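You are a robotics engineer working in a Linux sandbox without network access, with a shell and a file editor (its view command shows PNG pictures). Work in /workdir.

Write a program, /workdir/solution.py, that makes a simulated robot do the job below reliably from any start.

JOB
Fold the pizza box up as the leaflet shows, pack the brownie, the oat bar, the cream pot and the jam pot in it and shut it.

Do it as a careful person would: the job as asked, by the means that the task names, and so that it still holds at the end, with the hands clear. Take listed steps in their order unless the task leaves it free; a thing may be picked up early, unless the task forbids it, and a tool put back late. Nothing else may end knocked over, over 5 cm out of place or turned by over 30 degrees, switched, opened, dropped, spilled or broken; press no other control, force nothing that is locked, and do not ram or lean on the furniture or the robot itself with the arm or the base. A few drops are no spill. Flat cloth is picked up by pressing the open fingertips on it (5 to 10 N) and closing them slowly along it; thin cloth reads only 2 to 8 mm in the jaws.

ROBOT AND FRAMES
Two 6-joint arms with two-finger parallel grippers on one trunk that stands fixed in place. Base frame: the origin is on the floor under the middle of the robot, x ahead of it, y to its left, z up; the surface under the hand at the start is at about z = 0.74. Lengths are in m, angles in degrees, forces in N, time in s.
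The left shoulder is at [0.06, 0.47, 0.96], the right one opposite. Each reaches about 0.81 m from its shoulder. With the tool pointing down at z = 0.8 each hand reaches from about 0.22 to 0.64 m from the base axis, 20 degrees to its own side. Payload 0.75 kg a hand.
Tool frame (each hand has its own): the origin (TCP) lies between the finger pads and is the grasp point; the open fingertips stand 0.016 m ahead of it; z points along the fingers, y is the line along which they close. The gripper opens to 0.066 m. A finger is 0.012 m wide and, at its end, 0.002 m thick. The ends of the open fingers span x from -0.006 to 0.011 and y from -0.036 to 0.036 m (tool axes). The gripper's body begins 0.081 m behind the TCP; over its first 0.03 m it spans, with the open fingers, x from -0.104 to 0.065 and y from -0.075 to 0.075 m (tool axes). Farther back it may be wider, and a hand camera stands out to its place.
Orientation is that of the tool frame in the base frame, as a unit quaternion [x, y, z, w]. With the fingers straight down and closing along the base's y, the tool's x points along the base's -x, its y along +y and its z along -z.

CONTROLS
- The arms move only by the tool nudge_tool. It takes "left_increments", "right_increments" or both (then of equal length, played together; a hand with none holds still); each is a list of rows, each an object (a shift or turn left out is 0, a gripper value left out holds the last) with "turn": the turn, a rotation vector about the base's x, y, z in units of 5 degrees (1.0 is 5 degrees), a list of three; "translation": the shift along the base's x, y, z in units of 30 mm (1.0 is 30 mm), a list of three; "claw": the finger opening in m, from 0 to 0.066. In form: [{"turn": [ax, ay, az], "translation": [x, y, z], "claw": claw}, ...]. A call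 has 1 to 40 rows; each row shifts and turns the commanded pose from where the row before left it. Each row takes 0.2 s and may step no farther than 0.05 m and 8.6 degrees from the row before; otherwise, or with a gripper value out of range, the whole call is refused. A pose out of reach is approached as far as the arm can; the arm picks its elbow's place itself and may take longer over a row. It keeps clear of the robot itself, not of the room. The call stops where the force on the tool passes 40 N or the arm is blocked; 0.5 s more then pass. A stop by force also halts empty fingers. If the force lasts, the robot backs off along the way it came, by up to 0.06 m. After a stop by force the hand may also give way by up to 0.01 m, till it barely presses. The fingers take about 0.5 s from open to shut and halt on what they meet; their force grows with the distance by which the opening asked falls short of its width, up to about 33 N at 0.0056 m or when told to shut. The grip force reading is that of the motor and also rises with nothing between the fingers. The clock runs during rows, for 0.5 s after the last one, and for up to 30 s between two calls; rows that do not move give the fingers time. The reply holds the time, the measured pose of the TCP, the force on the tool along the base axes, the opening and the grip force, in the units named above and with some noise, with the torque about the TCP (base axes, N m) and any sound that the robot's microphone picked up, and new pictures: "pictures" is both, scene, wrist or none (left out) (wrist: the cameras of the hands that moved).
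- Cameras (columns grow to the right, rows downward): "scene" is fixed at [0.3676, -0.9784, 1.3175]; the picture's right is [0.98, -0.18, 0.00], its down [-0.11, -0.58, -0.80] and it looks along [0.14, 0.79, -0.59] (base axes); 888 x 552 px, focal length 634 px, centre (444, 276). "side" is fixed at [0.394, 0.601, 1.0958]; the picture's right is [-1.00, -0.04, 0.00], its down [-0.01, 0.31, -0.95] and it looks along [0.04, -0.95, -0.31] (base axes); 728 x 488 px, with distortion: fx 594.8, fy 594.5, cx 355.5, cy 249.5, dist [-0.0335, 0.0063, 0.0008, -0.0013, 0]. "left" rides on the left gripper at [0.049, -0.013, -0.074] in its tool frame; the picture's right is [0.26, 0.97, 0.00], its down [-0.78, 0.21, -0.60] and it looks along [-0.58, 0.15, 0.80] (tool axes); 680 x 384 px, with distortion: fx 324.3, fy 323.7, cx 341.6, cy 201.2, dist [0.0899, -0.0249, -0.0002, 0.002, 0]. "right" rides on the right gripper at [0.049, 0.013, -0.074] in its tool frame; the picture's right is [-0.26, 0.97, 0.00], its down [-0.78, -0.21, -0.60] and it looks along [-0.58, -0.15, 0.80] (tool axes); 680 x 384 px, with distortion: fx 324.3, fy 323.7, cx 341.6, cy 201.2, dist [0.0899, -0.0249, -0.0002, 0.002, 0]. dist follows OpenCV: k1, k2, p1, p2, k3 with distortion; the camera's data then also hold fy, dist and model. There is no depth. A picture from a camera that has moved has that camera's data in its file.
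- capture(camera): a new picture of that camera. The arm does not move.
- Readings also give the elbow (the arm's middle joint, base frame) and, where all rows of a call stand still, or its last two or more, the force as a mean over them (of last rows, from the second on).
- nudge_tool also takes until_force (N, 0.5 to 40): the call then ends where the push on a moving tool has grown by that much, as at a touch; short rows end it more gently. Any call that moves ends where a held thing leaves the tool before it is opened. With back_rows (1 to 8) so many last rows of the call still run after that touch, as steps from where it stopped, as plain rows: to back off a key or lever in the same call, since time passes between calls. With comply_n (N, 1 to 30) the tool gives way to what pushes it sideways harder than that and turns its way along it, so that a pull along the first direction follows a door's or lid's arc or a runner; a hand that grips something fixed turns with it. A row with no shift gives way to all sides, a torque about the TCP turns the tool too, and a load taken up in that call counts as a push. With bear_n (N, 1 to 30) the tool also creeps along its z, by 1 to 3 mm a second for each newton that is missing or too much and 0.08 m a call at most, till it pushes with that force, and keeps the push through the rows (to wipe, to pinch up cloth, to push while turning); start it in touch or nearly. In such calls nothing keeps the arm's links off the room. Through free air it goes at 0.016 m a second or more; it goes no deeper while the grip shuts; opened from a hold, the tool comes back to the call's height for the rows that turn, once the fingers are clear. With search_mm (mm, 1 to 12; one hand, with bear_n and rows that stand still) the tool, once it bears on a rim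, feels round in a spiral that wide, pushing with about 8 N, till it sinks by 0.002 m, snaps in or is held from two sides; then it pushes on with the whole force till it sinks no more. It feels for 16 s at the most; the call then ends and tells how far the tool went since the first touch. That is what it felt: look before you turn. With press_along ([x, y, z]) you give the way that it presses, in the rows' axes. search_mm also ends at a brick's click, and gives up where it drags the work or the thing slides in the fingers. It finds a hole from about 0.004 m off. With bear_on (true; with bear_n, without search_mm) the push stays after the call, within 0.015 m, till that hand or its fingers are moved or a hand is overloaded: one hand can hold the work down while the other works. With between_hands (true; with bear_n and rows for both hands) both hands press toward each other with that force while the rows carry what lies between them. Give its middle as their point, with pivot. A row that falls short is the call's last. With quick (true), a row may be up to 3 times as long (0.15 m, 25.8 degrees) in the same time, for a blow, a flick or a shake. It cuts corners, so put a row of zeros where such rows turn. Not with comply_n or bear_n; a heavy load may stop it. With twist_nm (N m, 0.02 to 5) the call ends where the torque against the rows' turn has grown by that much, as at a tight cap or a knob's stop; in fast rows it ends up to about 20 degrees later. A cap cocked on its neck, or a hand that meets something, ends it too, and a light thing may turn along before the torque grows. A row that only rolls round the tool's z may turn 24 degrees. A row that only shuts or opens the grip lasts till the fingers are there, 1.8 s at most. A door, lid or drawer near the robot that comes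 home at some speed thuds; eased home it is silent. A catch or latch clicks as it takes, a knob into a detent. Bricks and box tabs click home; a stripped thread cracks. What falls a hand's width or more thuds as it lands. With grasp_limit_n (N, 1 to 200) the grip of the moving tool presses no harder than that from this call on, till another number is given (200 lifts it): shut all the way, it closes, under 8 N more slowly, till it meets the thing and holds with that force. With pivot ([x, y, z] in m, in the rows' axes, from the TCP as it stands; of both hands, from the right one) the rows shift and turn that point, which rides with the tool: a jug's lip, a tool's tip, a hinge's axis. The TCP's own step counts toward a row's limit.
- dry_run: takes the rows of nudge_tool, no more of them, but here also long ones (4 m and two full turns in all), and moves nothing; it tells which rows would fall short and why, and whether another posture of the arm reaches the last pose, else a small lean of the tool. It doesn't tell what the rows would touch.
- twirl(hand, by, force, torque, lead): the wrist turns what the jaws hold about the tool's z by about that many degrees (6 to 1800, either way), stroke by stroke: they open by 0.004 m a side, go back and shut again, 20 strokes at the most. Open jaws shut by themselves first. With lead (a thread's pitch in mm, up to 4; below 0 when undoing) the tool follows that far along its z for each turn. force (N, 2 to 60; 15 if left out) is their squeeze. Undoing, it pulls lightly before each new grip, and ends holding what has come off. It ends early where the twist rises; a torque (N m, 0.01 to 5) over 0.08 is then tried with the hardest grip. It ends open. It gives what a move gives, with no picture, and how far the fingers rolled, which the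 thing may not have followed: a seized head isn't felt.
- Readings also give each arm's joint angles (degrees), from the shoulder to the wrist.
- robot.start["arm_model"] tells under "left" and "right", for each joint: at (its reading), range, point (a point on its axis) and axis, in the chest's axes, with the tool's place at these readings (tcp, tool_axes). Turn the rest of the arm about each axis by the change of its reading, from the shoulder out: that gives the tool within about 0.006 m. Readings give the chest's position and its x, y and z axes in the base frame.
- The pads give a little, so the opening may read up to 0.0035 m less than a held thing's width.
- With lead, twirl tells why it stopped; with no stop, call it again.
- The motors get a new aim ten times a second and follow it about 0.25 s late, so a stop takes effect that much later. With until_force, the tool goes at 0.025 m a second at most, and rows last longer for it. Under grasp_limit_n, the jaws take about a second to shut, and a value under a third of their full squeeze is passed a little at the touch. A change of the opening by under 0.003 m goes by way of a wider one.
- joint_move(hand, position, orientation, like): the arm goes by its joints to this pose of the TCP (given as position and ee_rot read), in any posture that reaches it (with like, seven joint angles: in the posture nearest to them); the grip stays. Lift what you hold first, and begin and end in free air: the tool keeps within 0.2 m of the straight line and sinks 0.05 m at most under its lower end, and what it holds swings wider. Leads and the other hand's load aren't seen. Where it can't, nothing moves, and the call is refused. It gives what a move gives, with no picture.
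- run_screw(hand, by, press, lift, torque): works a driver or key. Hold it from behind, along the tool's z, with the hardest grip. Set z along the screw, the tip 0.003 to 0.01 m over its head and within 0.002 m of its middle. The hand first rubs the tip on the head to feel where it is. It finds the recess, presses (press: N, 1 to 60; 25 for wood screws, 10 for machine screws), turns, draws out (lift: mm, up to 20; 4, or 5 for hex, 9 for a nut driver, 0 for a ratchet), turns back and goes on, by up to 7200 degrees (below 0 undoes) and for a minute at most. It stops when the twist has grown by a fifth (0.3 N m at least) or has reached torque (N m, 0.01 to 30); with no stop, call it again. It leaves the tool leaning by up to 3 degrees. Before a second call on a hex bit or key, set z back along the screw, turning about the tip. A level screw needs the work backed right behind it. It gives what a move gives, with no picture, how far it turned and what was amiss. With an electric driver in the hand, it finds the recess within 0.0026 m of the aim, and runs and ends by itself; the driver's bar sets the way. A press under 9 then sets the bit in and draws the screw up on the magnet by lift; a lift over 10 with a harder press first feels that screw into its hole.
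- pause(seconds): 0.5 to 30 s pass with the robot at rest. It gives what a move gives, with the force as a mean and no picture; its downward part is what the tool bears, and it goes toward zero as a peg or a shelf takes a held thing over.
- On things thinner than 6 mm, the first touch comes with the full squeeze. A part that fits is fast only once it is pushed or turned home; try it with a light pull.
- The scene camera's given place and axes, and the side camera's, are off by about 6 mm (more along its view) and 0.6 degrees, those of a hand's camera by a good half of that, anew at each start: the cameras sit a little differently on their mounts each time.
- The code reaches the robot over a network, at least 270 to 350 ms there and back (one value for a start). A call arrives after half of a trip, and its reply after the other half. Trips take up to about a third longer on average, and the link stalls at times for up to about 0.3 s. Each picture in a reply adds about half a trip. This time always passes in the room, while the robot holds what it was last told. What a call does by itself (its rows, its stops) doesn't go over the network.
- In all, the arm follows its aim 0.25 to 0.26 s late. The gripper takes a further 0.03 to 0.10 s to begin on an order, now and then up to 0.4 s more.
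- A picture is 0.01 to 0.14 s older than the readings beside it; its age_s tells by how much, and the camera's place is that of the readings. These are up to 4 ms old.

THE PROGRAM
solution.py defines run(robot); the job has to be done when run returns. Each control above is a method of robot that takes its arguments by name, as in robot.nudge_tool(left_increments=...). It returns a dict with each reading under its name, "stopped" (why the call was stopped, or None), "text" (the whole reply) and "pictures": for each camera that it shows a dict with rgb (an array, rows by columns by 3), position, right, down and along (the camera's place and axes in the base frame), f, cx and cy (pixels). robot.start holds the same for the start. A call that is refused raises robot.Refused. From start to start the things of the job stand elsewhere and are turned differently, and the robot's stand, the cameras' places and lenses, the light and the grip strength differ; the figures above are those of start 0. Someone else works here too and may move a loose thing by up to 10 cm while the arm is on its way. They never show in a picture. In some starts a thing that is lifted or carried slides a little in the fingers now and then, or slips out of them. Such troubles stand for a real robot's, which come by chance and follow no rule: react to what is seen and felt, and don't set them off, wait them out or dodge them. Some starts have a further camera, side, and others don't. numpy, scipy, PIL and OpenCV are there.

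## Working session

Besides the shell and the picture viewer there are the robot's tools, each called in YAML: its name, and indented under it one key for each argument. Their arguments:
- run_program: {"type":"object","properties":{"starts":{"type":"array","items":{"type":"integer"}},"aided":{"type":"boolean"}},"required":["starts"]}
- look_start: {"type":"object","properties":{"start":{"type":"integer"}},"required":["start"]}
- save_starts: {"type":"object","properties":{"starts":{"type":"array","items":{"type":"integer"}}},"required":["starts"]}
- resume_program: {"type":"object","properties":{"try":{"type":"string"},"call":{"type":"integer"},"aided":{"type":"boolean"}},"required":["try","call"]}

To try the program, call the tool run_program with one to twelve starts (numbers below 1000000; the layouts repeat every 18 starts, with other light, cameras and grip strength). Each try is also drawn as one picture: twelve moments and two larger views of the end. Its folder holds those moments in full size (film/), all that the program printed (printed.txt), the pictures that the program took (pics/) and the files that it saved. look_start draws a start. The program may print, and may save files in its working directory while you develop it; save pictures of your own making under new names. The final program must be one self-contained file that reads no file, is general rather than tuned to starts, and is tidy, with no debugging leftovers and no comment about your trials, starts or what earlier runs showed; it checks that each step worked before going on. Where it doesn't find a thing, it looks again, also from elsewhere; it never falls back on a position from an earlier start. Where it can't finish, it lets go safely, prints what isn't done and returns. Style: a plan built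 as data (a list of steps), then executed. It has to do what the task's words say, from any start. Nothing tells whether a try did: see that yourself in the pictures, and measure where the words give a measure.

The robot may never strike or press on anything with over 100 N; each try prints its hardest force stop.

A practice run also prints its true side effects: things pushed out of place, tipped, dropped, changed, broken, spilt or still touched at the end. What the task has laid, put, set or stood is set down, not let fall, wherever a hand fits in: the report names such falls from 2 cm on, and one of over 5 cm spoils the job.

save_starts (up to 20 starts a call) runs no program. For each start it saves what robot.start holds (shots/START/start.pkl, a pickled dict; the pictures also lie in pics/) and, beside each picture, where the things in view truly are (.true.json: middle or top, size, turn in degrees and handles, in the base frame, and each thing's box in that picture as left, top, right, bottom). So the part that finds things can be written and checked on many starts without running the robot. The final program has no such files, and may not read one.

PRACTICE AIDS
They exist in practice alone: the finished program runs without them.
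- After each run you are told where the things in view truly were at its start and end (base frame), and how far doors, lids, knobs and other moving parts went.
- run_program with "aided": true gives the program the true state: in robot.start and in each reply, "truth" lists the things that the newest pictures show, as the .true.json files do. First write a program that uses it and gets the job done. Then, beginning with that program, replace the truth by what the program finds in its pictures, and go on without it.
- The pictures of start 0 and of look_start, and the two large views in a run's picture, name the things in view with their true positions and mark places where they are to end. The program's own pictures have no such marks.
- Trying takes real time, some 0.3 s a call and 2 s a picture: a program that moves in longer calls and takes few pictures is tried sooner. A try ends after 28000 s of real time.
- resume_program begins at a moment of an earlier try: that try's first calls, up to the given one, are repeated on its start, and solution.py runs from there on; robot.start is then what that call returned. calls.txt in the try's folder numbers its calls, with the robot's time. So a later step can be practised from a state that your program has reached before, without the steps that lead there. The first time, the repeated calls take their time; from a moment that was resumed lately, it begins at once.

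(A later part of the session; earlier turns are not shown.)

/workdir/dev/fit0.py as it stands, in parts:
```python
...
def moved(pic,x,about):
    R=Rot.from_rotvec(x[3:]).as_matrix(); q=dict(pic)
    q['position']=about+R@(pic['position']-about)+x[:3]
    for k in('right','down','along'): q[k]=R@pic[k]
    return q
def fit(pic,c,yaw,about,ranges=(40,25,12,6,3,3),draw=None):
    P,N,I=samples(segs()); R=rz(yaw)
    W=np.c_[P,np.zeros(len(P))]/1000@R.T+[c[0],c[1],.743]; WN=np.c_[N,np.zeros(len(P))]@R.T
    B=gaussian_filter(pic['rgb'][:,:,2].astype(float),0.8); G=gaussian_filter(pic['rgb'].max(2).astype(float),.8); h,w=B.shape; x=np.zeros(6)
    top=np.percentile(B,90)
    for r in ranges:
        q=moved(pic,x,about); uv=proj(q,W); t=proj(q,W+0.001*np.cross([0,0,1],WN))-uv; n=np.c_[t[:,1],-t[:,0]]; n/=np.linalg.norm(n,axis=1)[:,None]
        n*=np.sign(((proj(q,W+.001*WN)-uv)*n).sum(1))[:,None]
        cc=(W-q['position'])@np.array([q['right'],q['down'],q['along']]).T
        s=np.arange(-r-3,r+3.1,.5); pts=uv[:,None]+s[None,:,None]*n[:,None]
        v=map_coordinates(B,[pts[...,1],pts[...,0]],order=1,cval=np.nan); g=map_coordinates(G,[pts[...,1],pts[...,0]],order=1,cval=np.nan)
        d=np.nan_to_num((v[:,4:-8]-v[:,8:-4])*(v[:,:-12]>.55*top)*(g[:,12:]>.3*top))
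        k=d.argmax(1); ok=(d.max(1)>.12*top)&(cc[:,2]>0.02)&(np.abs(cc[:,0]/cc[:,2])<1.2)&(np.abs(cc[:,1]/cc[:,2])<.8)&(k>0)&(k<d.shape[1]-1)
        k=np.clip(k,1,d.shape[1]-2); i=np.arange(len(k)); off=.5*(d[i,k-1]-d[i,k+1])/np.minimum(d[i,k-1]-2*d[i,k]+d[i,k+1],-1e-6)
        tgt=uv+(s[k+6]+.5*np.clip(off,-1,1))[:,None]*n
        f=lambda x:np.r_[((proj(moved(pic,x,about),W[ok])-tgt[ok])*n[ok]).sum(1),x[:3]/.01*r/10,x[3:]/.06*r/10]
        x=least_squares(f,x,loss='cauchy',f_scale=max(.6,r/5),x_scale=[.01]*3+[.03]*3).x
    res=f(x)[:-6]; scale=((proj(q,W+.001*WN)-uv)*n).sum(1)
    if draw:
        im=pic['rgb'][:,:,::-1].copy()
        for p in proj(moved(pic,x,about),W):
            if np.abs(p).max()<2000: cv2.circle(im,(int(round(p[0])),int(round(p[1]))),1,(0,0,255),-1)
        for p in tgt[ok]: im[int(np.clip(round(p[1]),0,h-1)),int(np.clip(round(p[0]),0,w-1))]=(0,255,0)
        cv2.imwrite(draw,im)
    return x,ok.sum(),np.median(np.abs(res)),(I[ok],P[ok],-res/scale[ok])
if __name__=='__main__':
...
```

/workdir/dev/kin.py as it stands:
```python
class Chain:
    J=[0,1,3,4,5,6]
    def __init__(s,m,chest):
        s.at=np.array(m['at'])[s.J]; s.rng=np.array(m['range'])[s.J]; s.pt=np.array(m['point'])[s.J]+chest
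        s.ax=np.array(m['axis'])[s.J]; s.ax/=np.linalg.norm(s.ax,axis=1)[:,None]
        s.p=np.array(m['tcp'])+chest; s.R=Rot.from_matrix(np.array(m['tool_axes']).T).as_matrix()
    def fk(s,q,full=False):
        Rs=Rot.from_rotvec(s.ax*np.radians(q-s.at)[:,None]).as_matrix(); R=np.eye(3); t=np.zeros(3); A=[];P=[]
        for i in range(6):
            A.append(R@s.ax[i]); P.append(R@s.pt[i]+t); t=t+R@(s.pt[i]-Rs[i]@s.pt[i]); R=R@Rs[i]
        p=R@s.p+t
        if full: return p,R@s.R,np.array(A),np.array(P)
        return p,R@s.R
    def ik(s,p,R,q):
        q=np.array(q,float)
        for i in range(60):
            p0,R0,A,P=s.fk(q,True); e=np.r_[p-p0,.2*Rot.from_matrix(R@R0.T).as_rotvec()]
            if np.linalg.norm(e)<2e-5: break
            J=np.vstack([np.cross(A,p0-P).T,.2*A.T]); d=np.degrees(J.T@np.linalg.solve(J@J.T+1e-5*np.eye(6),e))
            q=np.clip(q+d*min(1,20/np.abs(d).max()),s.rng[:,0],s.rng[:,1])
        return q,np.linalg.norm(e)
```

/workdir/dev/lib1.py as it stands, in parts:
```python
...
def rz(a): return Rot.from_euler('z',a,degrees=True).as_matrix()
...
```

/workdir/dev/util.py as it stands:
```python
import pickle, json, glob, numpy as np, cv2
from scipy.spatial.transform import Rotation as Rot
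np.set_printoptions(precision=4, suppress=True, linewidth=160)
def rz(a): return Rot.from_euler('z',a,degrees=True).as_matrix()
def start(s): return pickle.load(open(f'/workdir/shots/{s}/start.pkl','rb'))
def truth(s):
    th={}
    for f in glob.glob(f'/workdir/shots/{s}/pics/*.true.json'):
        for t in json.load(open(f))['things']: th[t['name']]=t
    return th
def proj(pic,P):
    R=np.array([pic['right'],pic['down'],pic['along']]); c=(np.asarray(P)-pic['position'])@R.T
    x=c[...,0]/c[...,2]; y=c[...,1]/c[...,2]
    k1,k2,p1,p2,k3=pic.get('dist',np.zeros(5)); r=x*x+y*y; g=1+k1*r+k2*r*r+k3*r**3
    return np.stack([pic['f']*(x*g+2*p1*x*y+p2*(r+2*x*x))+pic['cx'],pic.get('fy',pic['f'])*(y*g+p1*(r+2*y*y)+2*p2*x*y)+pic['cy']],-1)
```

View /workdir/dev/a.png

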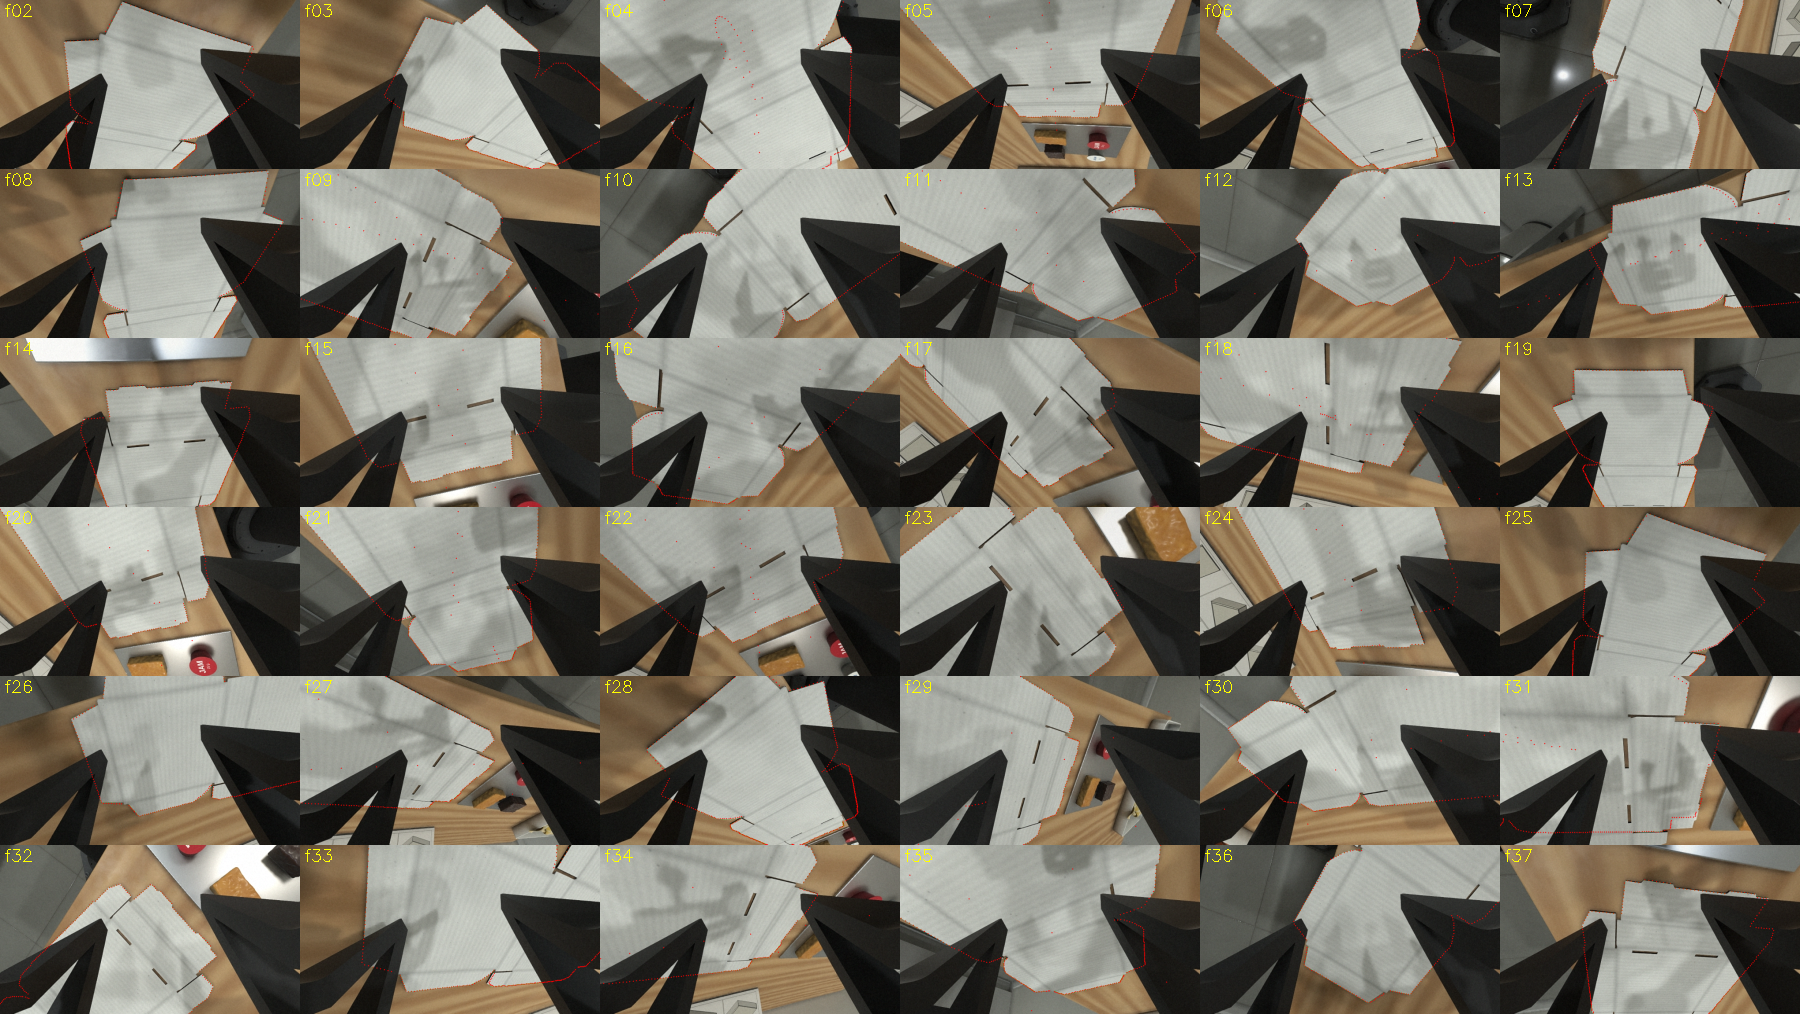

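```bash
cd /workdir/dev; python - <<'EOF'
s=open('fit0.py').read()
s=s.replace("return x,ok.sum(),np.median(np.abs(res)),(I[ok],P[ok],-res/scale[ok])","fit.meas=(P[ok],tgt[ok],n[ok],res,I[ok],N[ok])\n    return x,ok.sum(),np.median(np.abs(res)),(I[ok],P[ok],-res/scale[ok])")
open('fit0.py','w').write(s)
EOF
cat > an14e.py <<'EOF'
from fit0 import *
exec(open('kin.py').read())
np.set_printoptions(precision=2, suppress=True, linewidth=200)
J=[0,1,3,4,5,6]
BOX={0:(.462,-.25,169),7:(.506,-.222,178),13:(.431,-.146,-169)}
import os
for s in BOX:
    log=pickle.load(open(f'/workdir/runs/014_start{s}/log.pkl','rb')); st=log[-1][1]
    ch=Chain(st['arm_model']['right'],np.array(st['chest position'])); lag=np.load(f'lag{s}.npy')
    if not os.path.exists(f'meas{s}.pkl'):
        V=[]
        for (tag,rep,cmd,n),lg in zip(log[1:-1],lag):
            pic=rep['pictures']['right']; p=np.array(rep['right_position']); R=Rot.from_quat(rep['right_ee_rot']).as_matrix()
            x,k,r,_=fit(pic,BOX[s][:2],BOX[s][2],p,ranges=(60,40,25,12,6,3,3)); m=fit.meas; g=np.abs(m[3])<1.5
            pic={k:v for k,v in pic.items() if k!='rgb'}
            q=lg[:6]+lg[12:18]; _,_,A,P=ch.fk(q,True)
            V.append(dict(pic=pic,p=p,R=R,q=q,A=A,Pj=P,m=[a[g] for a in m],x=x,k=k,dq=lg[6:12],e=lg[12:18]))
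        pickle.dump(V,open(f'meas{s}.pkl','wb'))
    V=[v for v in pickle.load(open(f'meas{s}.pkl','rb')) if v['k']>80]
    def grav(v):
        g=lambda x:np.cross(v['A'],x-v['Pj'])@[0,0,-9.81]; p,R,P=v['p'],v['R'],v['Pj']; i=np.arange(6)
        return .9*g(p-.12*R[:,2]+.015*R[:,0])+.7*g((P[2]+P[4])/2)*(i<3)+1.2*g((P[1]+P[2])/2)*(i<2)
    for v in V: v['g']=grav(v)
    def res(x,mode,per=False):
        out=[]; B=rz(BOX[s][2]+x[0]); o=np.array([BOX[s][0],BOX[s][1],.743])+x[1:4]/1000
        for v in V:
            dq=x[4:10].copy()
            if 'g' in mode: dq=dq+x[16:22]*v['g']
            if 'b' in mode: dq=dq+x[22:28]*np.tanh(v['dq']/.5)
            if 's' in mode: dq=dq+x[28:34]*np.tanh(v['g']/.03)
            dq=np.radians(dq); w=dq@v['A']+v['R']@np.radians(x[13:16]); c=v['pic']['position']
            t=dq@np.cross(v['A'],c-v['Pj'])+v['R']@x[10:13]/1000
            P,tg,n=v['m'][:3]; W=np.c_[P,np.zeros(len(P))]/1000@B.T+o
            out.append(((proj(moved(v['pic'],np.r_[t,w],c),W)-tg)*n).sum(1)[::3])
        if per: return out
        return np.r_[np.concatenate(out),x[:4]/[.3,.5,.5,.5]*3,x[4:10]/2,x[10:13]/3*3,x[13:16]/.3*3,x[16:]/1]
    print('start',s,len(V))
    for mode in('','g','gb','gs','gbs'):
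        x=least_squares(res,np.zeros(34),args=(mode,),loss='cauchy',f_scale=1.5).x; r=np.concatenate(res(x,mode,True))
        print(mode,'med',np.median(np.abs(r)).round(2),'p90',np.percentile(np.abs(r),90).round(2),'box',x[:4],'off',x[4:10],'cam',x[10:16],'\n    g',x[16:22],'b',x[22:28],'s',x[28:34])
EOF
time python an14e.py
```

```text
start 0 34
 med 0.85 p90 2.58 box [-0.14 -2.55  0.09 -5.31] off [-0.7  -0.59  1.6   2.03 -1.45 -0.58] cam [-0.66  0.73  6.32  0.31  0.02 -0.  ] 
    g [0. 0. 0. 0. 0. 0.] b [0. 0. 0. 0. 0. 0.] s [0. 0. 0. 0. 0. 0.]
g med 0.58 p90 1.85 box [-0.05 -4.32  0.02  8.59] off [-0.59 -3.3   2.55  1.98 -0.67 -0.58] cam [ 0.1   0.59  1.22  0.24 -0.02 -0.  ] 
    g [ 0.    0.18 -0.16 -0.21 -0.32 -0.94] b [0. 0. 0. 0. 0. 0.] s [0. 0. 0. 0. 0. 0.]
gb med 0.55 p90 1.9 box [-0.01 -3.7   0.    9.23] off [-0.59 -3.13  2.32  1.95 -0.59 -0.57] cam [ 0.17  0.88  0.81  0.31 -0.04 -0.01] 
    g [ 0.    0.17 -0.15 -0.06 -0.5  -1.56] b [-0.06 -0.   -0.03  0.01 -0.02 -0.  ] s [0. 0. 0. 0. 0. 0.]
gs med 0.59 p90 1.86 box [-0.04 -4.33  0.01  8.71] off [-0.58 -2.9   2.06  1.97 -0.65 -0.58] cam [ 0.16  0.61  1.34  0.25 -0.01 -0.01] 
    g [ 0.    0.18 -0.13 -0.24 -0.38 -5.87] b [ 0.  0.  0. -0.  0. -0.] s [-0.   -0.4   0.37  0.02  0.02  0.25]
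gbs med 0.54 p90 1.87 box [-0.01 -3.69  0.    9.18] off [-0.59 -2.72  1.92  1.96 -0.59 -0.57] cam [ 0.17  0.85  0.9   0.3  -0.04 -0.01] 
    g [-0.    0.17 -0.14 -0.02 -0.54 -3.36] b [-0.06 -0.   -0.03  0.01 -0.02 -0.  ] s [-0.   -0.4   0.36 -0.01  0.01  0.09]
start 7 28
 med 0.68 p90 2.23 box [-0.18  8.92  0.   -0.03] off [ 0.51 -0.13 -0.05 -0.81 -2.43 -0.52] cam [ 4.28 -1.94 -2.69  0.03 -0.29  0.  ] 
    g [0. 0. 0. 0. 0. 0.] b [0. 0. 0. 0. 0. 0.] s [0. 0. 0. 0. 0. 0.]
g med 0.61 p90 1.99 box [-0.11  7.87  0.01  4.19] off [ 0.57 -1.37  0.2  -0.85 -2.3  -0.5 ] cam [ 4.22 -1.69 -3.09  0.05 -0.16  0.01] 
    g [-0.    0.07  0.05  0.45  0.15 -1.32] b [0. 0. 0. 0. 0. 0.] s [0. 0. 0. 0. 0. 0.]
gb med 0.6 p90 1.89 box [-0.11  8.13  0.01  0.18] off [ 0.59 -0.75  0.01 -0.89 -2.51 -0.46] cam [ 4.47 -1.8  -1.84  0.03 -0.14  0.  ] 
    g [ 0.    0.04  0.09  0.68  0.57 -0.45] b [-0.03 -0.03 -0.01  0.02  0.02 -0.06] s [0. 0. 0. 0. 0. 0.]
gs med 0.61 p90 2.0 box [-0.14  7.64  0.01  0.14] off [ 0.58 -0.77  0.14 -0.86 -2.51 -0.45] cam [ 4.42 -1.67 -1.22  0.05 -0.18  0.  ] 
    g [ 0.    0.05  0.08  0.94  0.33 -0.02] b [ 0. -0.  0.  0.  0. -0.] s [ 0.   -0.18  0.03 -0.05  0.03 -0.06]
gbs med 0.6 p90 1.89 box [-0.13  7.8   0.01  0.13] off [ 0.61 -0.65  0.09 -0.89 -2.53 -0.42] cam [ 4.58 -1.74 -1.68  0.02 -0.16  0.  ] 
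    g [ 0.    0.04  0.08  0.92  0.35 -0.25] b [-0.04 -0.03 -0.02  0.    0.01 -0.06] s [ 0.   -0.16  0.02 -0.05  0.04 -0.02]
start 13 29
 med 0.59 p90 1.58 box [ 0.4  -4.71 -0.02 -1.59] off [-0.15 -0.25  0.53  1.02  0.2  -5.17] cam [ 2.97  0.53  0.56 -0.39  0.06 -0.  ] 
    g [0. 0. 0. 0. 0. 0.] b [0. 0. 0. 0. 0. 0.] s [0. 0. 0. 0. 0. 0.]
g med 0.49 p90 1.25 box [ 0.05 -3.51 -2.84  4.29] off [-0.5  -1.83  1.1   0.99  0.38 -5.12] cam [ 3.09  0.94 -0.45 -0.31  0.05 -0.01] 
    g [ 0.    0.1  -0.03  0.17 -0.05 -0.24] b [0. 0. 0. 0. 0. 0.] s [0. 0. 0. 0. 0. 0.]
gb med 0.47 p90 1.29 box [ 0.05 -3.13 -2.48  4.22] off [-0.48 -1.68  1.    1.    0.37 -5.1 ] cam [ 3.05  1.01 -0.6  -0.29  0.05 -0.01] 
    g [-0.    0.09 -0.03  0.12 -0.08 -0.13] b [-0.04 -0.01 -0.02  0.   -0.01 -0.03] s [0. 0. 0. 0. 0. 0.]
gs med 0.48 p90 1.21 box [ 0.05 -3.47 -2.91  4.2 ] off [-0.51 -1.49  0.87  0.99  0.38 -5.13] cam [ 3.12  0.91 -0.47 -0.31  0.06 -0.01] 
    g [ 0.    0.09 -0.03  0.08 -0.02 -0.07] b [-0. -0. -0.  0.  0.  0.] s [ 0.   -0.31  0.2   0.03 -0.01 -0.02]
gbs med 0.47 p90 1.29 box [ 0.05 -3.05 -2.5   4.12] off [-0.49 -1.35  0.79  1.    0.38 -5.11] cam [ 3.05  0.97 -0.6  -0.3   0.06 -0.01] 
    g [ 0.    0.08 -0.03  0.02 -0.06  0.32] b [-0.04 -0.01 -0.02  0.01 -0.01 -0.03] s [ 0.   -0.29  0.19  0.03 -0.   -0.04]
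real	0m52.572s
user	1m20.582s
sys	0m0.396s
```

```bash
cd /workdir/dev; python - <<'EOF'
import numpy as np
np.set_printoptions(precision=2, suppress=True, linewidth=200)
for j in range(6):
  for s in (0,7,13):
    D=np.load(f'lag{s}.npy'); G=np.load(f'tau{s}.npz')['G']
    e=D[:,12+j]; dq=D[:,6+j]
    X=np.c_[np.tanh(dq/.4),dq/10,np.ones(len(e)),G[:,[0,1,2,3],j]*[1,.1,.1,.1]]
    c=np.linalg.solve(X.T@X+.01*np.eye(X.shape[1]),X.T@e)
    print(j,s,c,'res',(e-X@c).std().round(2),'of',e.std().round(2))
EOF
```

```text
0 0 [-0.19 -0.29 -0.1   0.    0.    0.    0.  ] res 0.35 of 0.48
0 7 [-0.04 -0.45 -0.23  0.    0.    0.    0.  ] res 0.35 of 0.43
0 13 [-0.15  0.02 -0.29  0.    0.    0.    0.  ] res 0.35 of 0.38
1 0 [-0.77 -0.89 -2.6   0.82  1.37  0.52 -0.47] res 0.46 of 1.04
1 7 [-0.73 -1.33 -0.81  0.38  0.14  0.3  -0.75] res 0.51 of 1.14
1 13 [-0.6  -1.46 -1.46  0.41  0.76  0.38 -0.96] res 0.57 of 1.03
2 0 [-0.21 -0.47  2.44 -1.37 -0.75 -0.7   0.42] res 0.65 of 0.87
2 7 [-0.59 -0.24 -1.22  0.14  0.88 -0.85  1.36] res 0.49 of 1.18
2 13 [-0.38 -0.7   0.62 -0.31 -0.45 -0.69  1.6 ] res 0.38 of 1.06
3 0 [-0.13 -0.6  -0.    0.    0.06  1.18 -0.86] res 0.33 of 0.97
3 7 [-0.01 -0.98  0.12 -0.    0.65  0.78 -1.22] res 0.37 of 1.08
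3 13 [-0.16 -0.9  -0.63 -0.04 -0.23  0.5  -2.32] res 0.66 of 1.45
4 0 [-0.04 -0.33  1.65  0.    1.09  1.14 -0.88] res 0.35 of 0.97
4 7 [-0.38  0.06  1.37  0.   -0.22  0.95 -1.92] res 0.45 of 1.35
4 13 [-0.13 -0.46  1.29  0.    0.64  0.86 -1.88] res 0.38 of 1.17
5 0 [-0.22  0.07 -0.21  0.03  0.   -1.64  1.75] res 0.86 of 0.99
5 7 [-0.03  0.   -0.57  0.08  0.   -3.11  1.72] res 0.76 of 1.03
5 13 [-1.34  0.89 -0.33 -0.22  0.   -0.51  1.33] res 1.09 of 1.31
```

```bash
cd /workdir/dev; python - <<'EOF'
from util import *
log=pickle.load(open('/workdir/runs/014_start0/log.pkl','rb'))
ims=np.array([e[1]['pictures']['right']['rgb'] for e in log[1:-1]]).astype(float)
m=np.percentile(ims,80,axis=0)
m=(255*(m/255)**.5).astype(np.uint8)[:,:,::-1]
a=cv2.resize(m[140:240,170:290],None,fx=6,fy=6,interpolation=cv2.INTER_CUBIC); b=cv2.resize(m[90:190,430:550],None,fx=6,fy=6,interpolation=cv2.INTER_CUBIC)
top=cv2.resize(m,(1440,int(384*1440/680)))
cv2.imwrite('a.png',np.vstack([top,np.hstack([a,b])]))
EOF
```

```text
(no output)
```

View /workdir/dev/a.png

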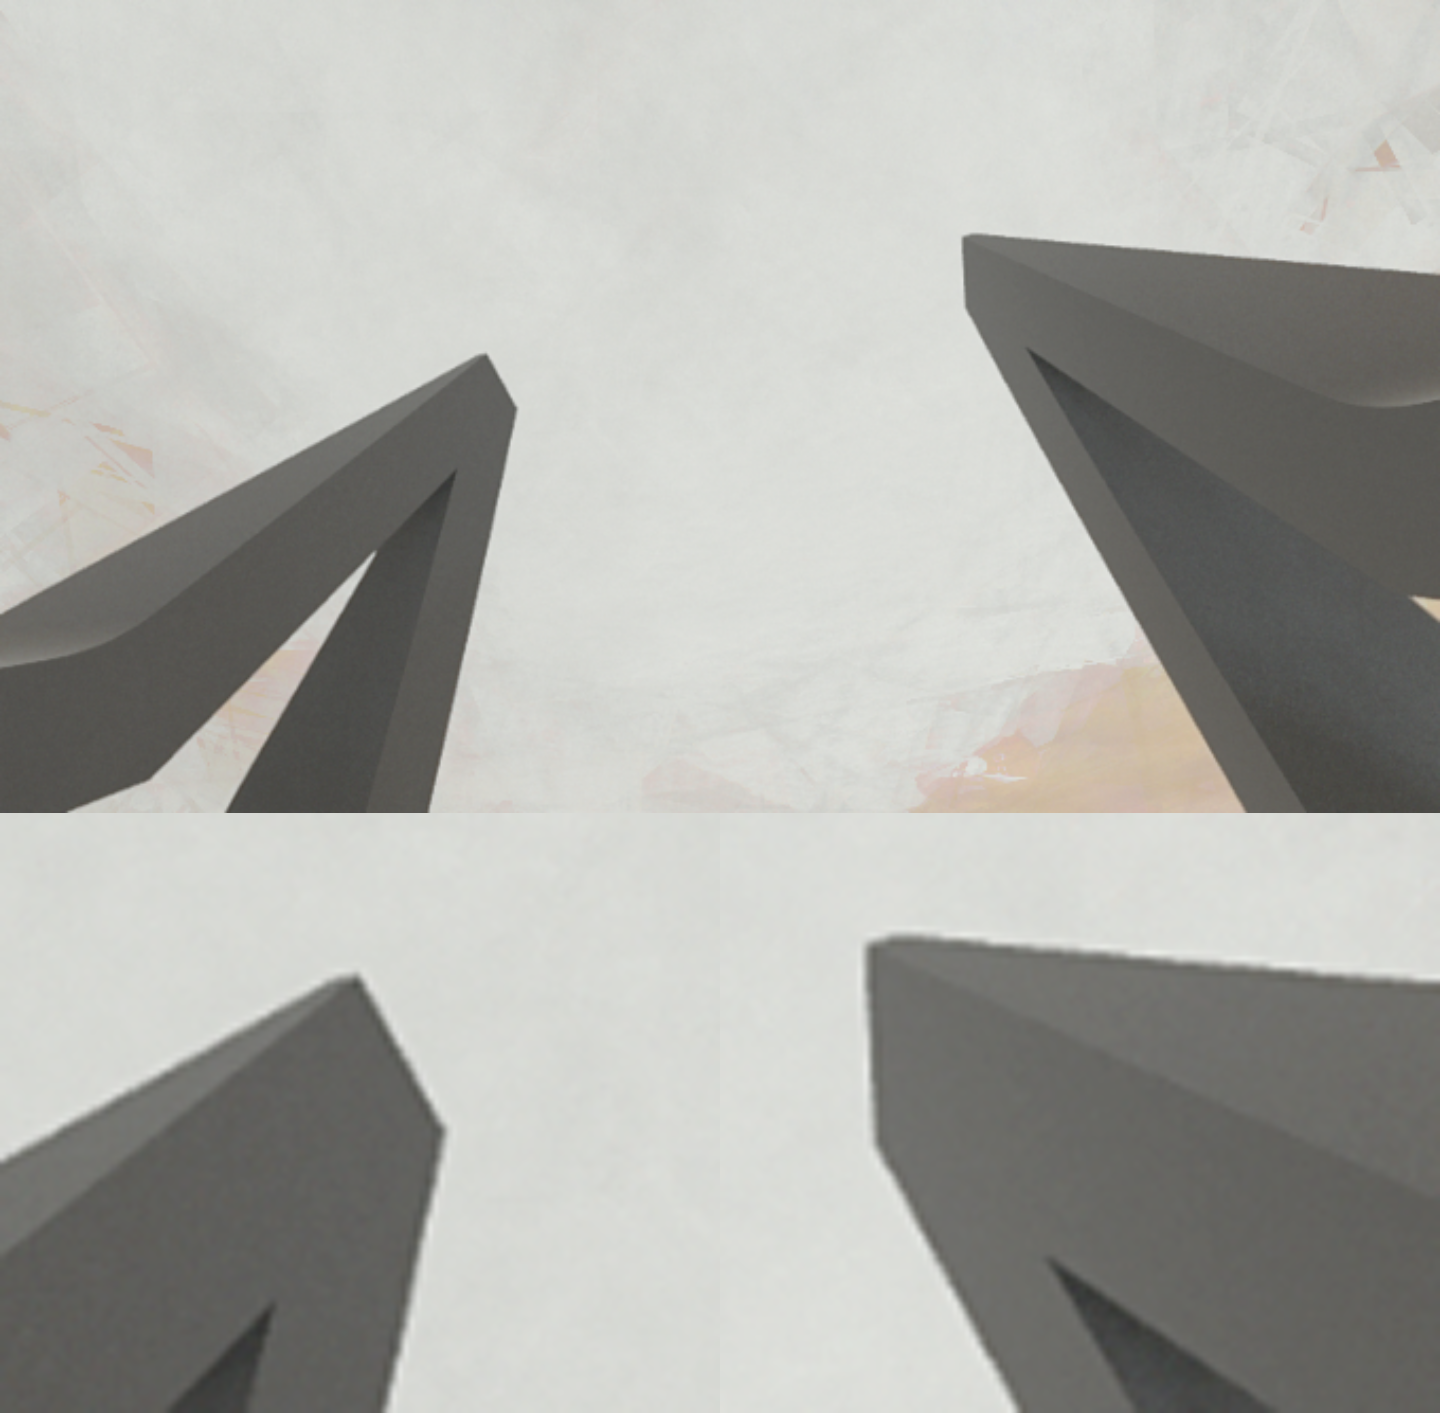

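```bash
cd /workdir/dev; python - <<'EOF'
from util import *
np.set_printoptions(precision=2, suppress=True, linewidth=200)
for s in range(18):
    t=truth(s); b=t['pizza box']; tr=t['snack tray']; d=start(s)
    c=np.array(b['centre'][:2]); B=rz(b['yaw'])[:2,:2]; f=c+B@[0,-.165]
    L=np.array([.06,.47]);R=np.array([.06,-.47])
    its=[np.array(t[n]['centre'][:2]) for n in('brownie','oat bar','cream pot','jam pot')]
    print(s,'box',c,b['yaw'],'Ldist front',np.linalg.norm(f-L).round(2),'tray',np.array(tr['centre'][:2]),tr['yaw'],'inbox',((np.array(tr['centre'][:2])-c)@B*1000).round(0),'L',np.array([np.linalg.norm(i-L) for i in its]),'R',np.array([np.linalg.norm(i-R) for i in its]), 'side' in d['pictures'])
print(t['snack tray'],t['pizza box'],t['pizza box front wall'],t['oat bar'], [n for n in t])
EOF
```

```text
0 box [ 0.46 -0.25] 169.0 Ldist front 0.71 tray [0.49 0.06] -102.0 inbox [  27. -307.] L [0.63 0.67 0.53 0.58] R [0.75 0.67 0.7  0.62] True
1 box [ 0.47 -0.28] 177.0 Ldist front 0.72 tray [0.52 0.11] -142.0 inbox [ -30. -392.] L [0.65 0.63 0.54 0.52] R [0.77 0.68 0.8  0.71] True
2 box [ 0.49 -0.31] 145.0 Ldist front 0.83 tray [0.45 0.15] 143.0 inbox [ 301. -356.] L [0.55 0.46 0.55 0.46] R [0.68 0.69 0.79 0.79] TrueTraceback (most recent call last):
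  File "<stdin>", line 4, in <module>
KeyError: 'snack tray'
```

View /workdir/dev/all0.png

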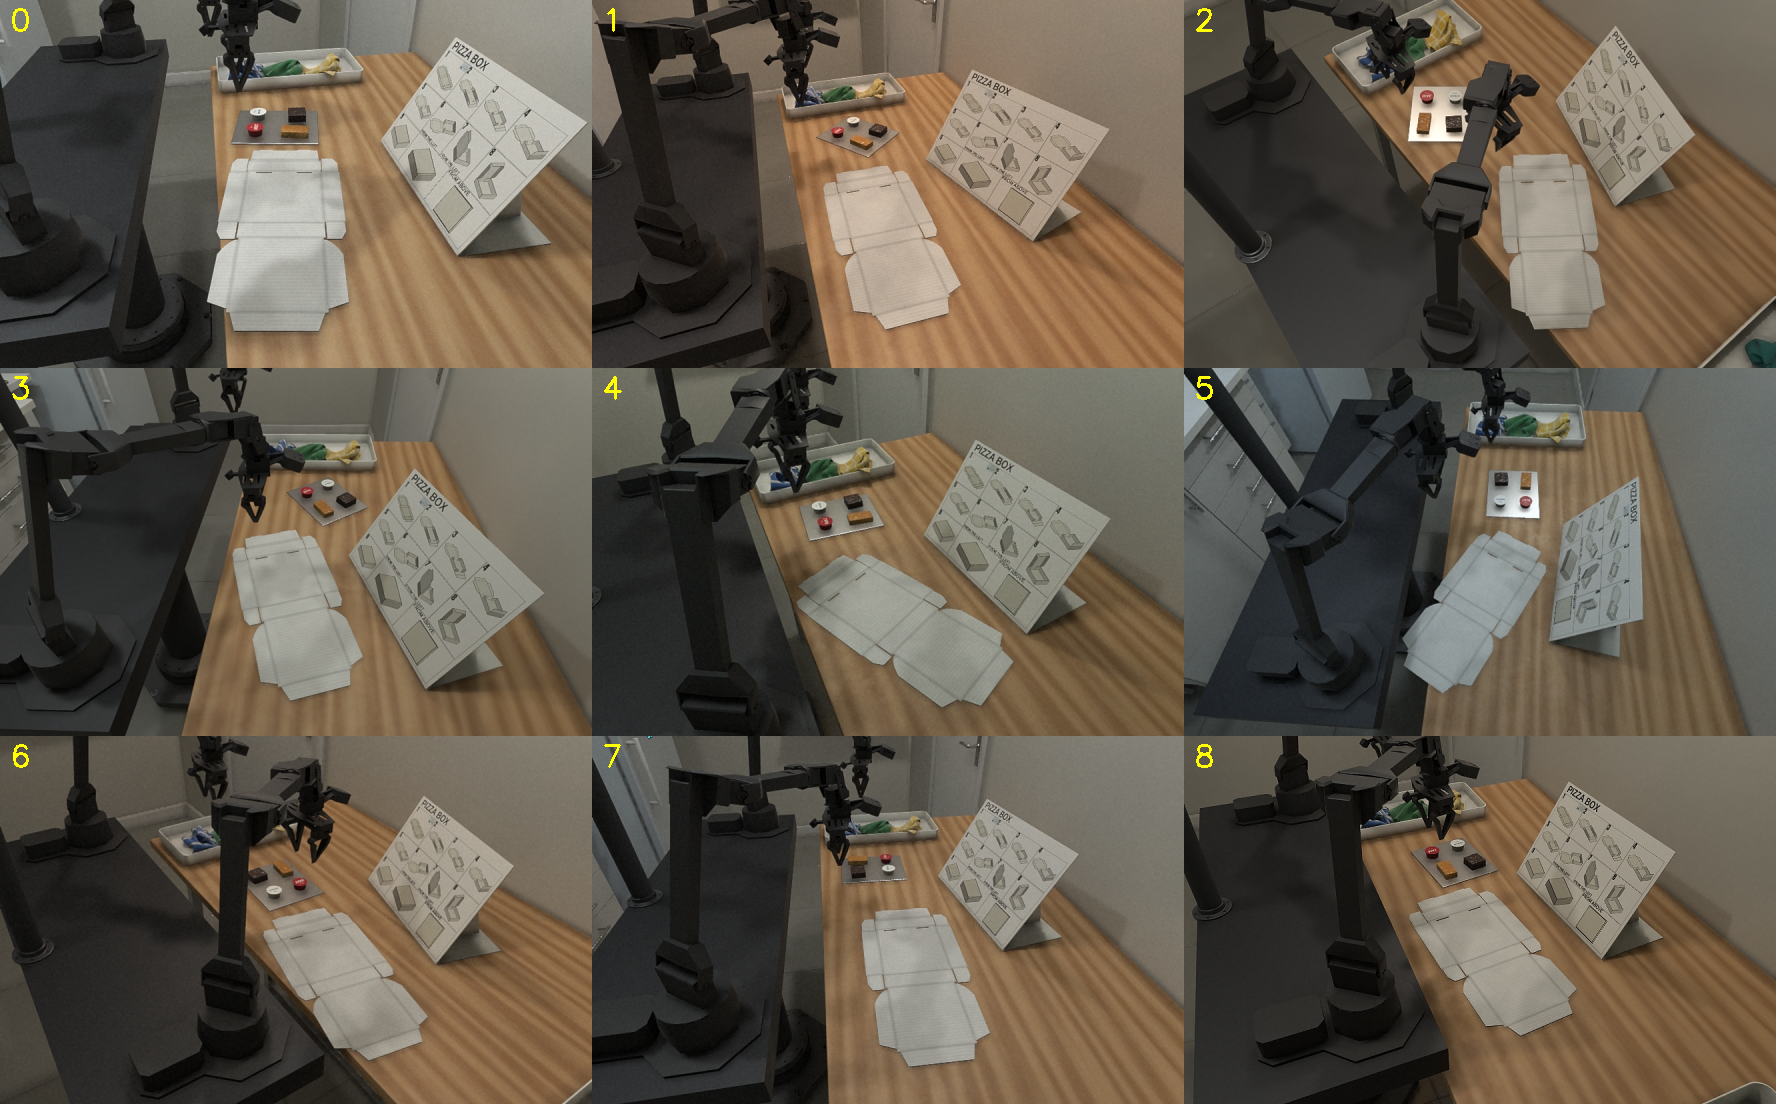

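```bash
cd /workdir/dev; python - <<'EOF'
from util import *
np.set_printoptions(precision=2, suppress=True, linewidth=200)
for s in range(18):
    t=truth(s); b=t['pizza box']; tr=[v for k,v in t.items() if 'tray' in k or 'plate' in k or 'board' in k]; d=start(s)
    c=np.array(b['centre'][:2]); B=rz(b['yaw'])[:2,:2]; f=c+B@[0,-.165]
    L=np.array([.06,.47]);R=np.array([.06,-.47])
    its=[np.array(t[n]['centre'][:2]) for n in('brownie','oat bar','cream pot','jam pot') if n in t]
    print(s,'box',c,b['yaw'],'Lf',np.linalg.norm(f-L).round(2),'items',np.mean(its,0),[x['yaw'] for x in tr],'L',np.array([np.linalg.norm(i-L) for i in its]),'R',np.array([np.linalg.norm(i-R) for i in its]), 'side' in d['pictures'])
t=truth(0)
for n in('snack tray','pizza box','pizza box front wall','oat bar','jam pot'): print(t[n])
print([n for n in t])
EOF
```

```text
0 box [ 0.46 -0.25] 169.0 Lf 0.71 items [0.49 0.06] [-102.0] L [0.63 0.67 0.53 0.58] R [0.75 0.67 0.7  0.62] True
1 box [ 0.47 -0.28] 177.0 Lf 0.72 items [0.52 0.11] [-142.0] L [0.65 0.63 0.54 0.52] R [0.77 0.68 0.8  0.71] True
2 box [ 0.49 -0.31] 145.0 Lf 0.83 items [0.45 0.15] [143.0] L [0.55 0.46 0.55 0.46] R [0.68 0.69 0.79 0.79] True
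3 box [ 0.45 -0.15] -164.0 Lf 0.58 items [0.57 0.21] [] L [0.65 0.6  0.56 0.51] R [0.88 0.79 0.91 0.83] True
4 box [ 0.4  -0.19] -155.0 Lf 0.58 items [0.45 0.19] [-96.0] L [0.51 0.55 0.41 0.46] R [0.83 0.75 0.79 0.7 ] True
5 box [ 0.42 -0.18] 151.0 Lf 0.67 items [0.49 0.19] [0.0] L [0.44 0.52 0.51 0.58] R [0.82 0.86 0.72 0.77] True
6 box [ 0.42 -0.29] 169.0 Lf 0.71 items [0.5  0.06] [-3.0] L [0.53 0.6  0.6  0.67] R [0.71 0.76 0.61 0.67] True
7 box [ 0.51 -0.22] 178.0 Lf 0.69 items [0.46 0.24] [87.0] L [0.44 0.39 0.53 0.49] R [0.75 0.84 0.8  0.88] True
8 box [ 0.38 -0.22] -175.0 Lf 0.61 items [0.46 0.12] [] L [0.6  0.54 0.52 0.46] R [0.71 0.64 0.79 0.73] True
9 box [ 0.34 -0.2 ] -149.0 Lf 0.56 items [0.41 0.13] [-6.0] L [0.42 0.5  0.5  0.56] R [0.73 0.76 0.62 0.66] True
10 box [ 0.47 -0.29] -161.0 Lf 0.7 items [0.49 0.14] [-23.0] L [0.48 0.58 0.51 0.6 ] R [0.8  0.81 0.69 0.71] True
11 box [ 0.44 -0.23] 147.0 Lf 0.73 items [0.44 0.13] [170.0] L [0.58 0.5  0.53 0.44] R [0.68 0.65 0.78 0.75] True
12 box [ 0.48 -0.22] -179.0 Lf 0.67 items [0.39 0.21] [72.0, -90.0] L [0.38 0.35 0.48 0.45] R [0.7  0.8  0.72 0.81] True
13 box [ 0.43 -0.15] -169.0 Lf 0.57 items [0.42 0.28] [67.0, -90.0] L [0.36 0.35 0.47 0.46] R [0.79 0.88 0.79 0.88] True
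14 box [ 0.36 -0.24] -159.0 Lf 0.61 items [0.42 0.17] [] L [0.47 0.54 0.4  0.49] R [0.81 0.75 0.73 0.67] True
15 box [ 0.36 -0.21] 178.0 Lf 0.6 items [0.47 0.11] [] L [0.57 0.62 0.48 0.53] R [0.77 0.69 0.73 0.64] True
16 box [ 0.45 -0.21] 176.0 Lf 0.66 items [0.48 0.27] [167.0] L [0.53 0.44 0.51 0.42] R [0.81 0.78 0.91 0.89] True
17 box [ 0.42 -0.28] 171.0 Lf 0.71 items [0.52 0.14] [81.0] L [0.54 0.5  0.63 0.6 ] R [0.69 0.78 0.75 0.83] True
{'name': 'snack tray', 'centre': [0.494, 0.057, 0.742], 'size': [0.19, 0.23, 0.005], 'yaw': -102.0, 'tilt': 0, 'foot_top_z': [0.74, 0.745], 'box': [226, 39, 445, 257]}
{'name': 'pizza box', 'centre': [0.462, -0.25, 0.741], 'size': [0.173, 0.183, 0.003], 'yaw': 169.0, 'tilt': 0, 'foot_top_z': [0.74, 0.743], 'box': [-31, -10, 153, 117]}
{'name': 'pizza box front wall', 'centre': [0.484, -0.139, 0.741], 'moves': 'turns', 'axis': [0.98, -0.19, 0.0], 'pivot': [0.48, -0.16, 0.741], 'now': -0.0, 'shut_open': [90.0, 0.0], 'box': [140, 36, 198, 106]}
{'name': 'oat bar', 'centre': [0.535, 0.0, 0.755], 'size': [0.075, 0.04, 0.02], 'yaw': -15.0, 'tilt': 0, 'foot_top_z': [0.745, 0.765], 'box': [249, 159, 301, 220]}
{'name': 'jam pot', 'centre': [0.431, 0.025, 0.755], 'size': [0.045, 0.045, 0.021], 'yaw': -102.0, 'tilt': 0, 'foot_top_z': [0.745, 0.766], 'box': [286, 99, 329, 142]}
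['pizza box', 'brownie', 'pizza box inside', 'oat bar', 'cream pot', 'jam pot', 'pizza box right side', 'pizza box right front ear', 'pizza box front wall', 'pizza box wall top', 'pizza box right back ear', 'pizza box back wall', 'pizza box inner wall', 'snack tray', 'pizza box left side', 'pizza box left front ear']
```

```bash
cd /workdir/dev; python - <<'EOF'
from util import *
np.set_printoptions(precision=1, suppress=True, linewidth=200)
log=pickle.load(open('/workdir/runs/014_start0/log.pkl','rb')); rep=log[3][1]; pic=rep['pictures']['right']
print({k:v for k,v in pic.items() if k!='rgb'})
p=np.array(rep['right_position']); R=Rot.from_quat(rep['right_ee_rot']).as_matrix()
c=(pic['position']-p)@R*1000; C=np.array([pic['right'],pic['down'],pic['along']])@R; print(c,np.round(C,3).tolist())
K=np.array([[pic['f'],0,pic['cx']],[0,pic['fy'],pic['cy']],[0,0,1]])
def ray(u): return np.r_[cv2.undistortPoints(np.array([[u]],float),K,np.array(pic['dist']))[0,0],1]@C
k=680/1440
for name,sg,pts in(('R',1,[(963,237),(1300,393),(966,306),(1246,810),(1440,275),(1028,348)]),('L',-1,[(486,354),(130,628),(517,408),(429,810),(0,613),(456,470)])):
  for sl in (0,.176):
    out=[]
    for u in pts:
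        d=ray(np.array(u)*k); n=np.array([0,sg,sl]); t=(34.7+sl*16-n@c)/(n@d); out.append(c+t*d)
    print(name,sl,*out)
EOF
ls ../runs/00[3-9]_start0/pics | head -50; cat ../runs/012_start0/printed.txt | cut -c1-220 | tail -30
```

```text
{'position': array([ 0.4, -0.5,  0.9]), 'right': array([-0.8,  0.5,  0.2]), 'down': array([0.6, 0.7, 0.5]), 'along': array([ 0.1,  0.5, -0.9]), 'f': 324.3, 'cx': 341.6, 'cy': 201.2, 'fy': 323.7, 'dist': array([ 0.1, -0. , -0. ,  0. ,  0. ]), 'model': 'radial', 'age_s': 0.04}
[ 48.7  11.8 -73.5] [[-0.256, 0.967, -0.001], [-0.775, -0.206, -0.597], [-0.577, -0.152, 0.802]]
R 0 [ 4.3 34.7 20.5] [ 21.5  34.7 -43.3] [-6.8 34.7 20.7] [-13.3  34.7 -47.8] [ 30.3  34.7 -48.1] [ 1.4 34.7 -5.3]
R 0.176 [ 5.2 34.2 18.6] [ 11.4  43.2 -32.2] [-5.6 34.2 18.7] [-38.7  44.1 -37.3] [ 22.8  44.1 -37.6] [-3.7 37.2  2.1]
L 0 [  7.5 -34.7  13.6] [ 21.7 -34.7 -44.1] [ -2.7 -34.7  13.9] [-13.7 -34.7 -40. ] [ 27.8 -34.7 -47.6] [  3.  -34.7  -7.3]
L 0.176 [  7.2 -35.   14.2] [ 16.1 -44.2 -38.1] [ -3.  -35.   14.4] [-25.4 -43.4 -33.7] [ 23.2 -44.9 -41.9] [ -0.2 -38.   -2.7]
../runs/003_start0/pics:
000_left.json
000_left.png
000_right.json
000_right.png
000_scene.json
000_scene.png
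000_side.json
000_side.png
002_right.json
002_right.png
002_scene.json
002_scene.png
012_right.json
012_right.png
013_right.json
013_right.png
014_right.json
014_right.png
016_right.json
016_right.png
017_right.json
017_right.png
018_right.json
018_right.png
019_right.json
019_right.png
019_scene.json
019_scene.png
020_right.json
020_right.png
020_scene.json
020_scene.png
021_right.json
021_right.png
021_scene.json
021_scene.png
022_right.json
022_right.png
022_scene.json
022_scene.png

../runs/004_start0/pics:
000_left.json
000_left.png
000_right.json
000_right.png
000_scene.json
000_scene.png
000_side.json
7 press r p=[-103.4    0.8    1.6] d=[-0.9 -0.1 -0.2] dr=[-0.   0.3  0.4] F=[ 3.4  3.9 27.7] T=[  4.9 -13.1   1.2] w=61.4 g=4.9   
8 squeeze r p=[-104.7   -0.3    2.6] d=[0. 0. 0.] dr=[0. 0. 0.] F=[-8.3 -5.   5.3] T=[ 2.3 -4.1  0.6] w=47.0 g=2.0 stopped in row 1 (right hand): the force on the tool passed its limit at 40 N (the readings are from afte
9 roll r p=[-108.1   -2.5    3.8] d=[-3.4 -2.2 -0.1] dr=[-0.3  0.4 -0.1] F=[-2.7 -1.2 15.7] T=[ 2.5 -7.   0.1] w=47.0 g=2.0  LS=1 box=[-2.6 -2.5  1. ] yaw=170.0 tilt=0 
10 roll r p=[-111.5   -4.6    5.3] d=[-6.8 -4.3  0.1] dr=[-0.8  1.3 -0. ] F=[ 3.   1.2 23. ] T=[ 3.6 -9.2  0.5] w=47.0 g=2.8  LS=1 box=[-6.3 -4.3  1. ] yaw=170.0 tilt=0 
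11 roll r p=[-112.9   -5.9    6.3] d=[-8.3 -5.6  0.2] dr=[-1.2  1.3  0.2] F=[ 2.5  1.4 23.9] T=[ 3.8 -9.4  0.3] w=47.0 g=2.4  LS=1 box=[-7.3 -4.5  1. ] yaw=170.0 tilt=0 
12 roll r p=[-113.5   -6.5    7.5] d=[-9.1 -6.2  0.6] dr=[-0.9  2.   0.2] F=[ 3.7  1.5 26.4] T=[  4.1 -10.2   0.2] w=47.0 g=2.7  LS=1 box=[-8.1 -5.6  1. ] yaw=170.0 tilt=0 
13 roll r p=[-114.    -7.1    8.2] d=[-9.7 -6.8  0.5] dr=[-1.4  1.8  0.4] F=[ 4.2  1.4 26.4] T=[ 4.6 -9.9 -0.1] w=46.6 g=2.0  LS=1 box=[-9.1 -5.8  1. ] yaw=170.0 tilt=0 
14 roll r p=[-114.9   -8.1    9.6] d=[-10.9  -7.8   0.6] dr=[-1.1  2.2  0.3] F=[ 5.6  2.1 30.1] T=[  4.8 -10.   -0.7] w=46.6 g=1.5  LS=1 box=[-10.  -6.   1.] yaw=170.0 tilt=0 
15 roll r p=[-115.1   -9.2   12.1] d=[-11.7  -8.9   1.1] dr=[-1.3  2.7  0.4] F=[ 5.7  0.8 30. ] T=[  4.7 -10.   -1.4] w=46.2 g=0.1  LS=1 box=[-10.8  -7.2   1. ] yaw=170.0 tilt=0 
16 roll r p=[-114.9  -10.7   16.4] d=[-13.3 -10.4   1.7] dr=[-1.7  3.   0.6] F=[ 7.2  1.6 29. ] T=[ 5.1 -7.8 -2.6] w=45.1 g=0.1  LS=1 box=[-11.8  -7.4   1. ] yaw=170.0 tilt=0 
17 roll r p=[-114.1  -13.4   21.6] d=[-15.1 -13.1   3.5] dr=[-1.6  3.5  0.9] F=[ 6.8  2.  26.3] T=[ 1.6 -6.1  0.1] w=44.4 g=0.0  LS=1 box=[-12.8  -7.6   1. ] yaw=170.0 tilt=0 
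STATE 17 {'left': [0.3508, 0.0527, 1.0226, 0.002, 0.99998, 0.005, -0.003, 0.0659], 'right': [0.54955, -0.26714, 0.76964, -0.60927, 0.7196, -0.25418, 0.21531, 0.046]}
```

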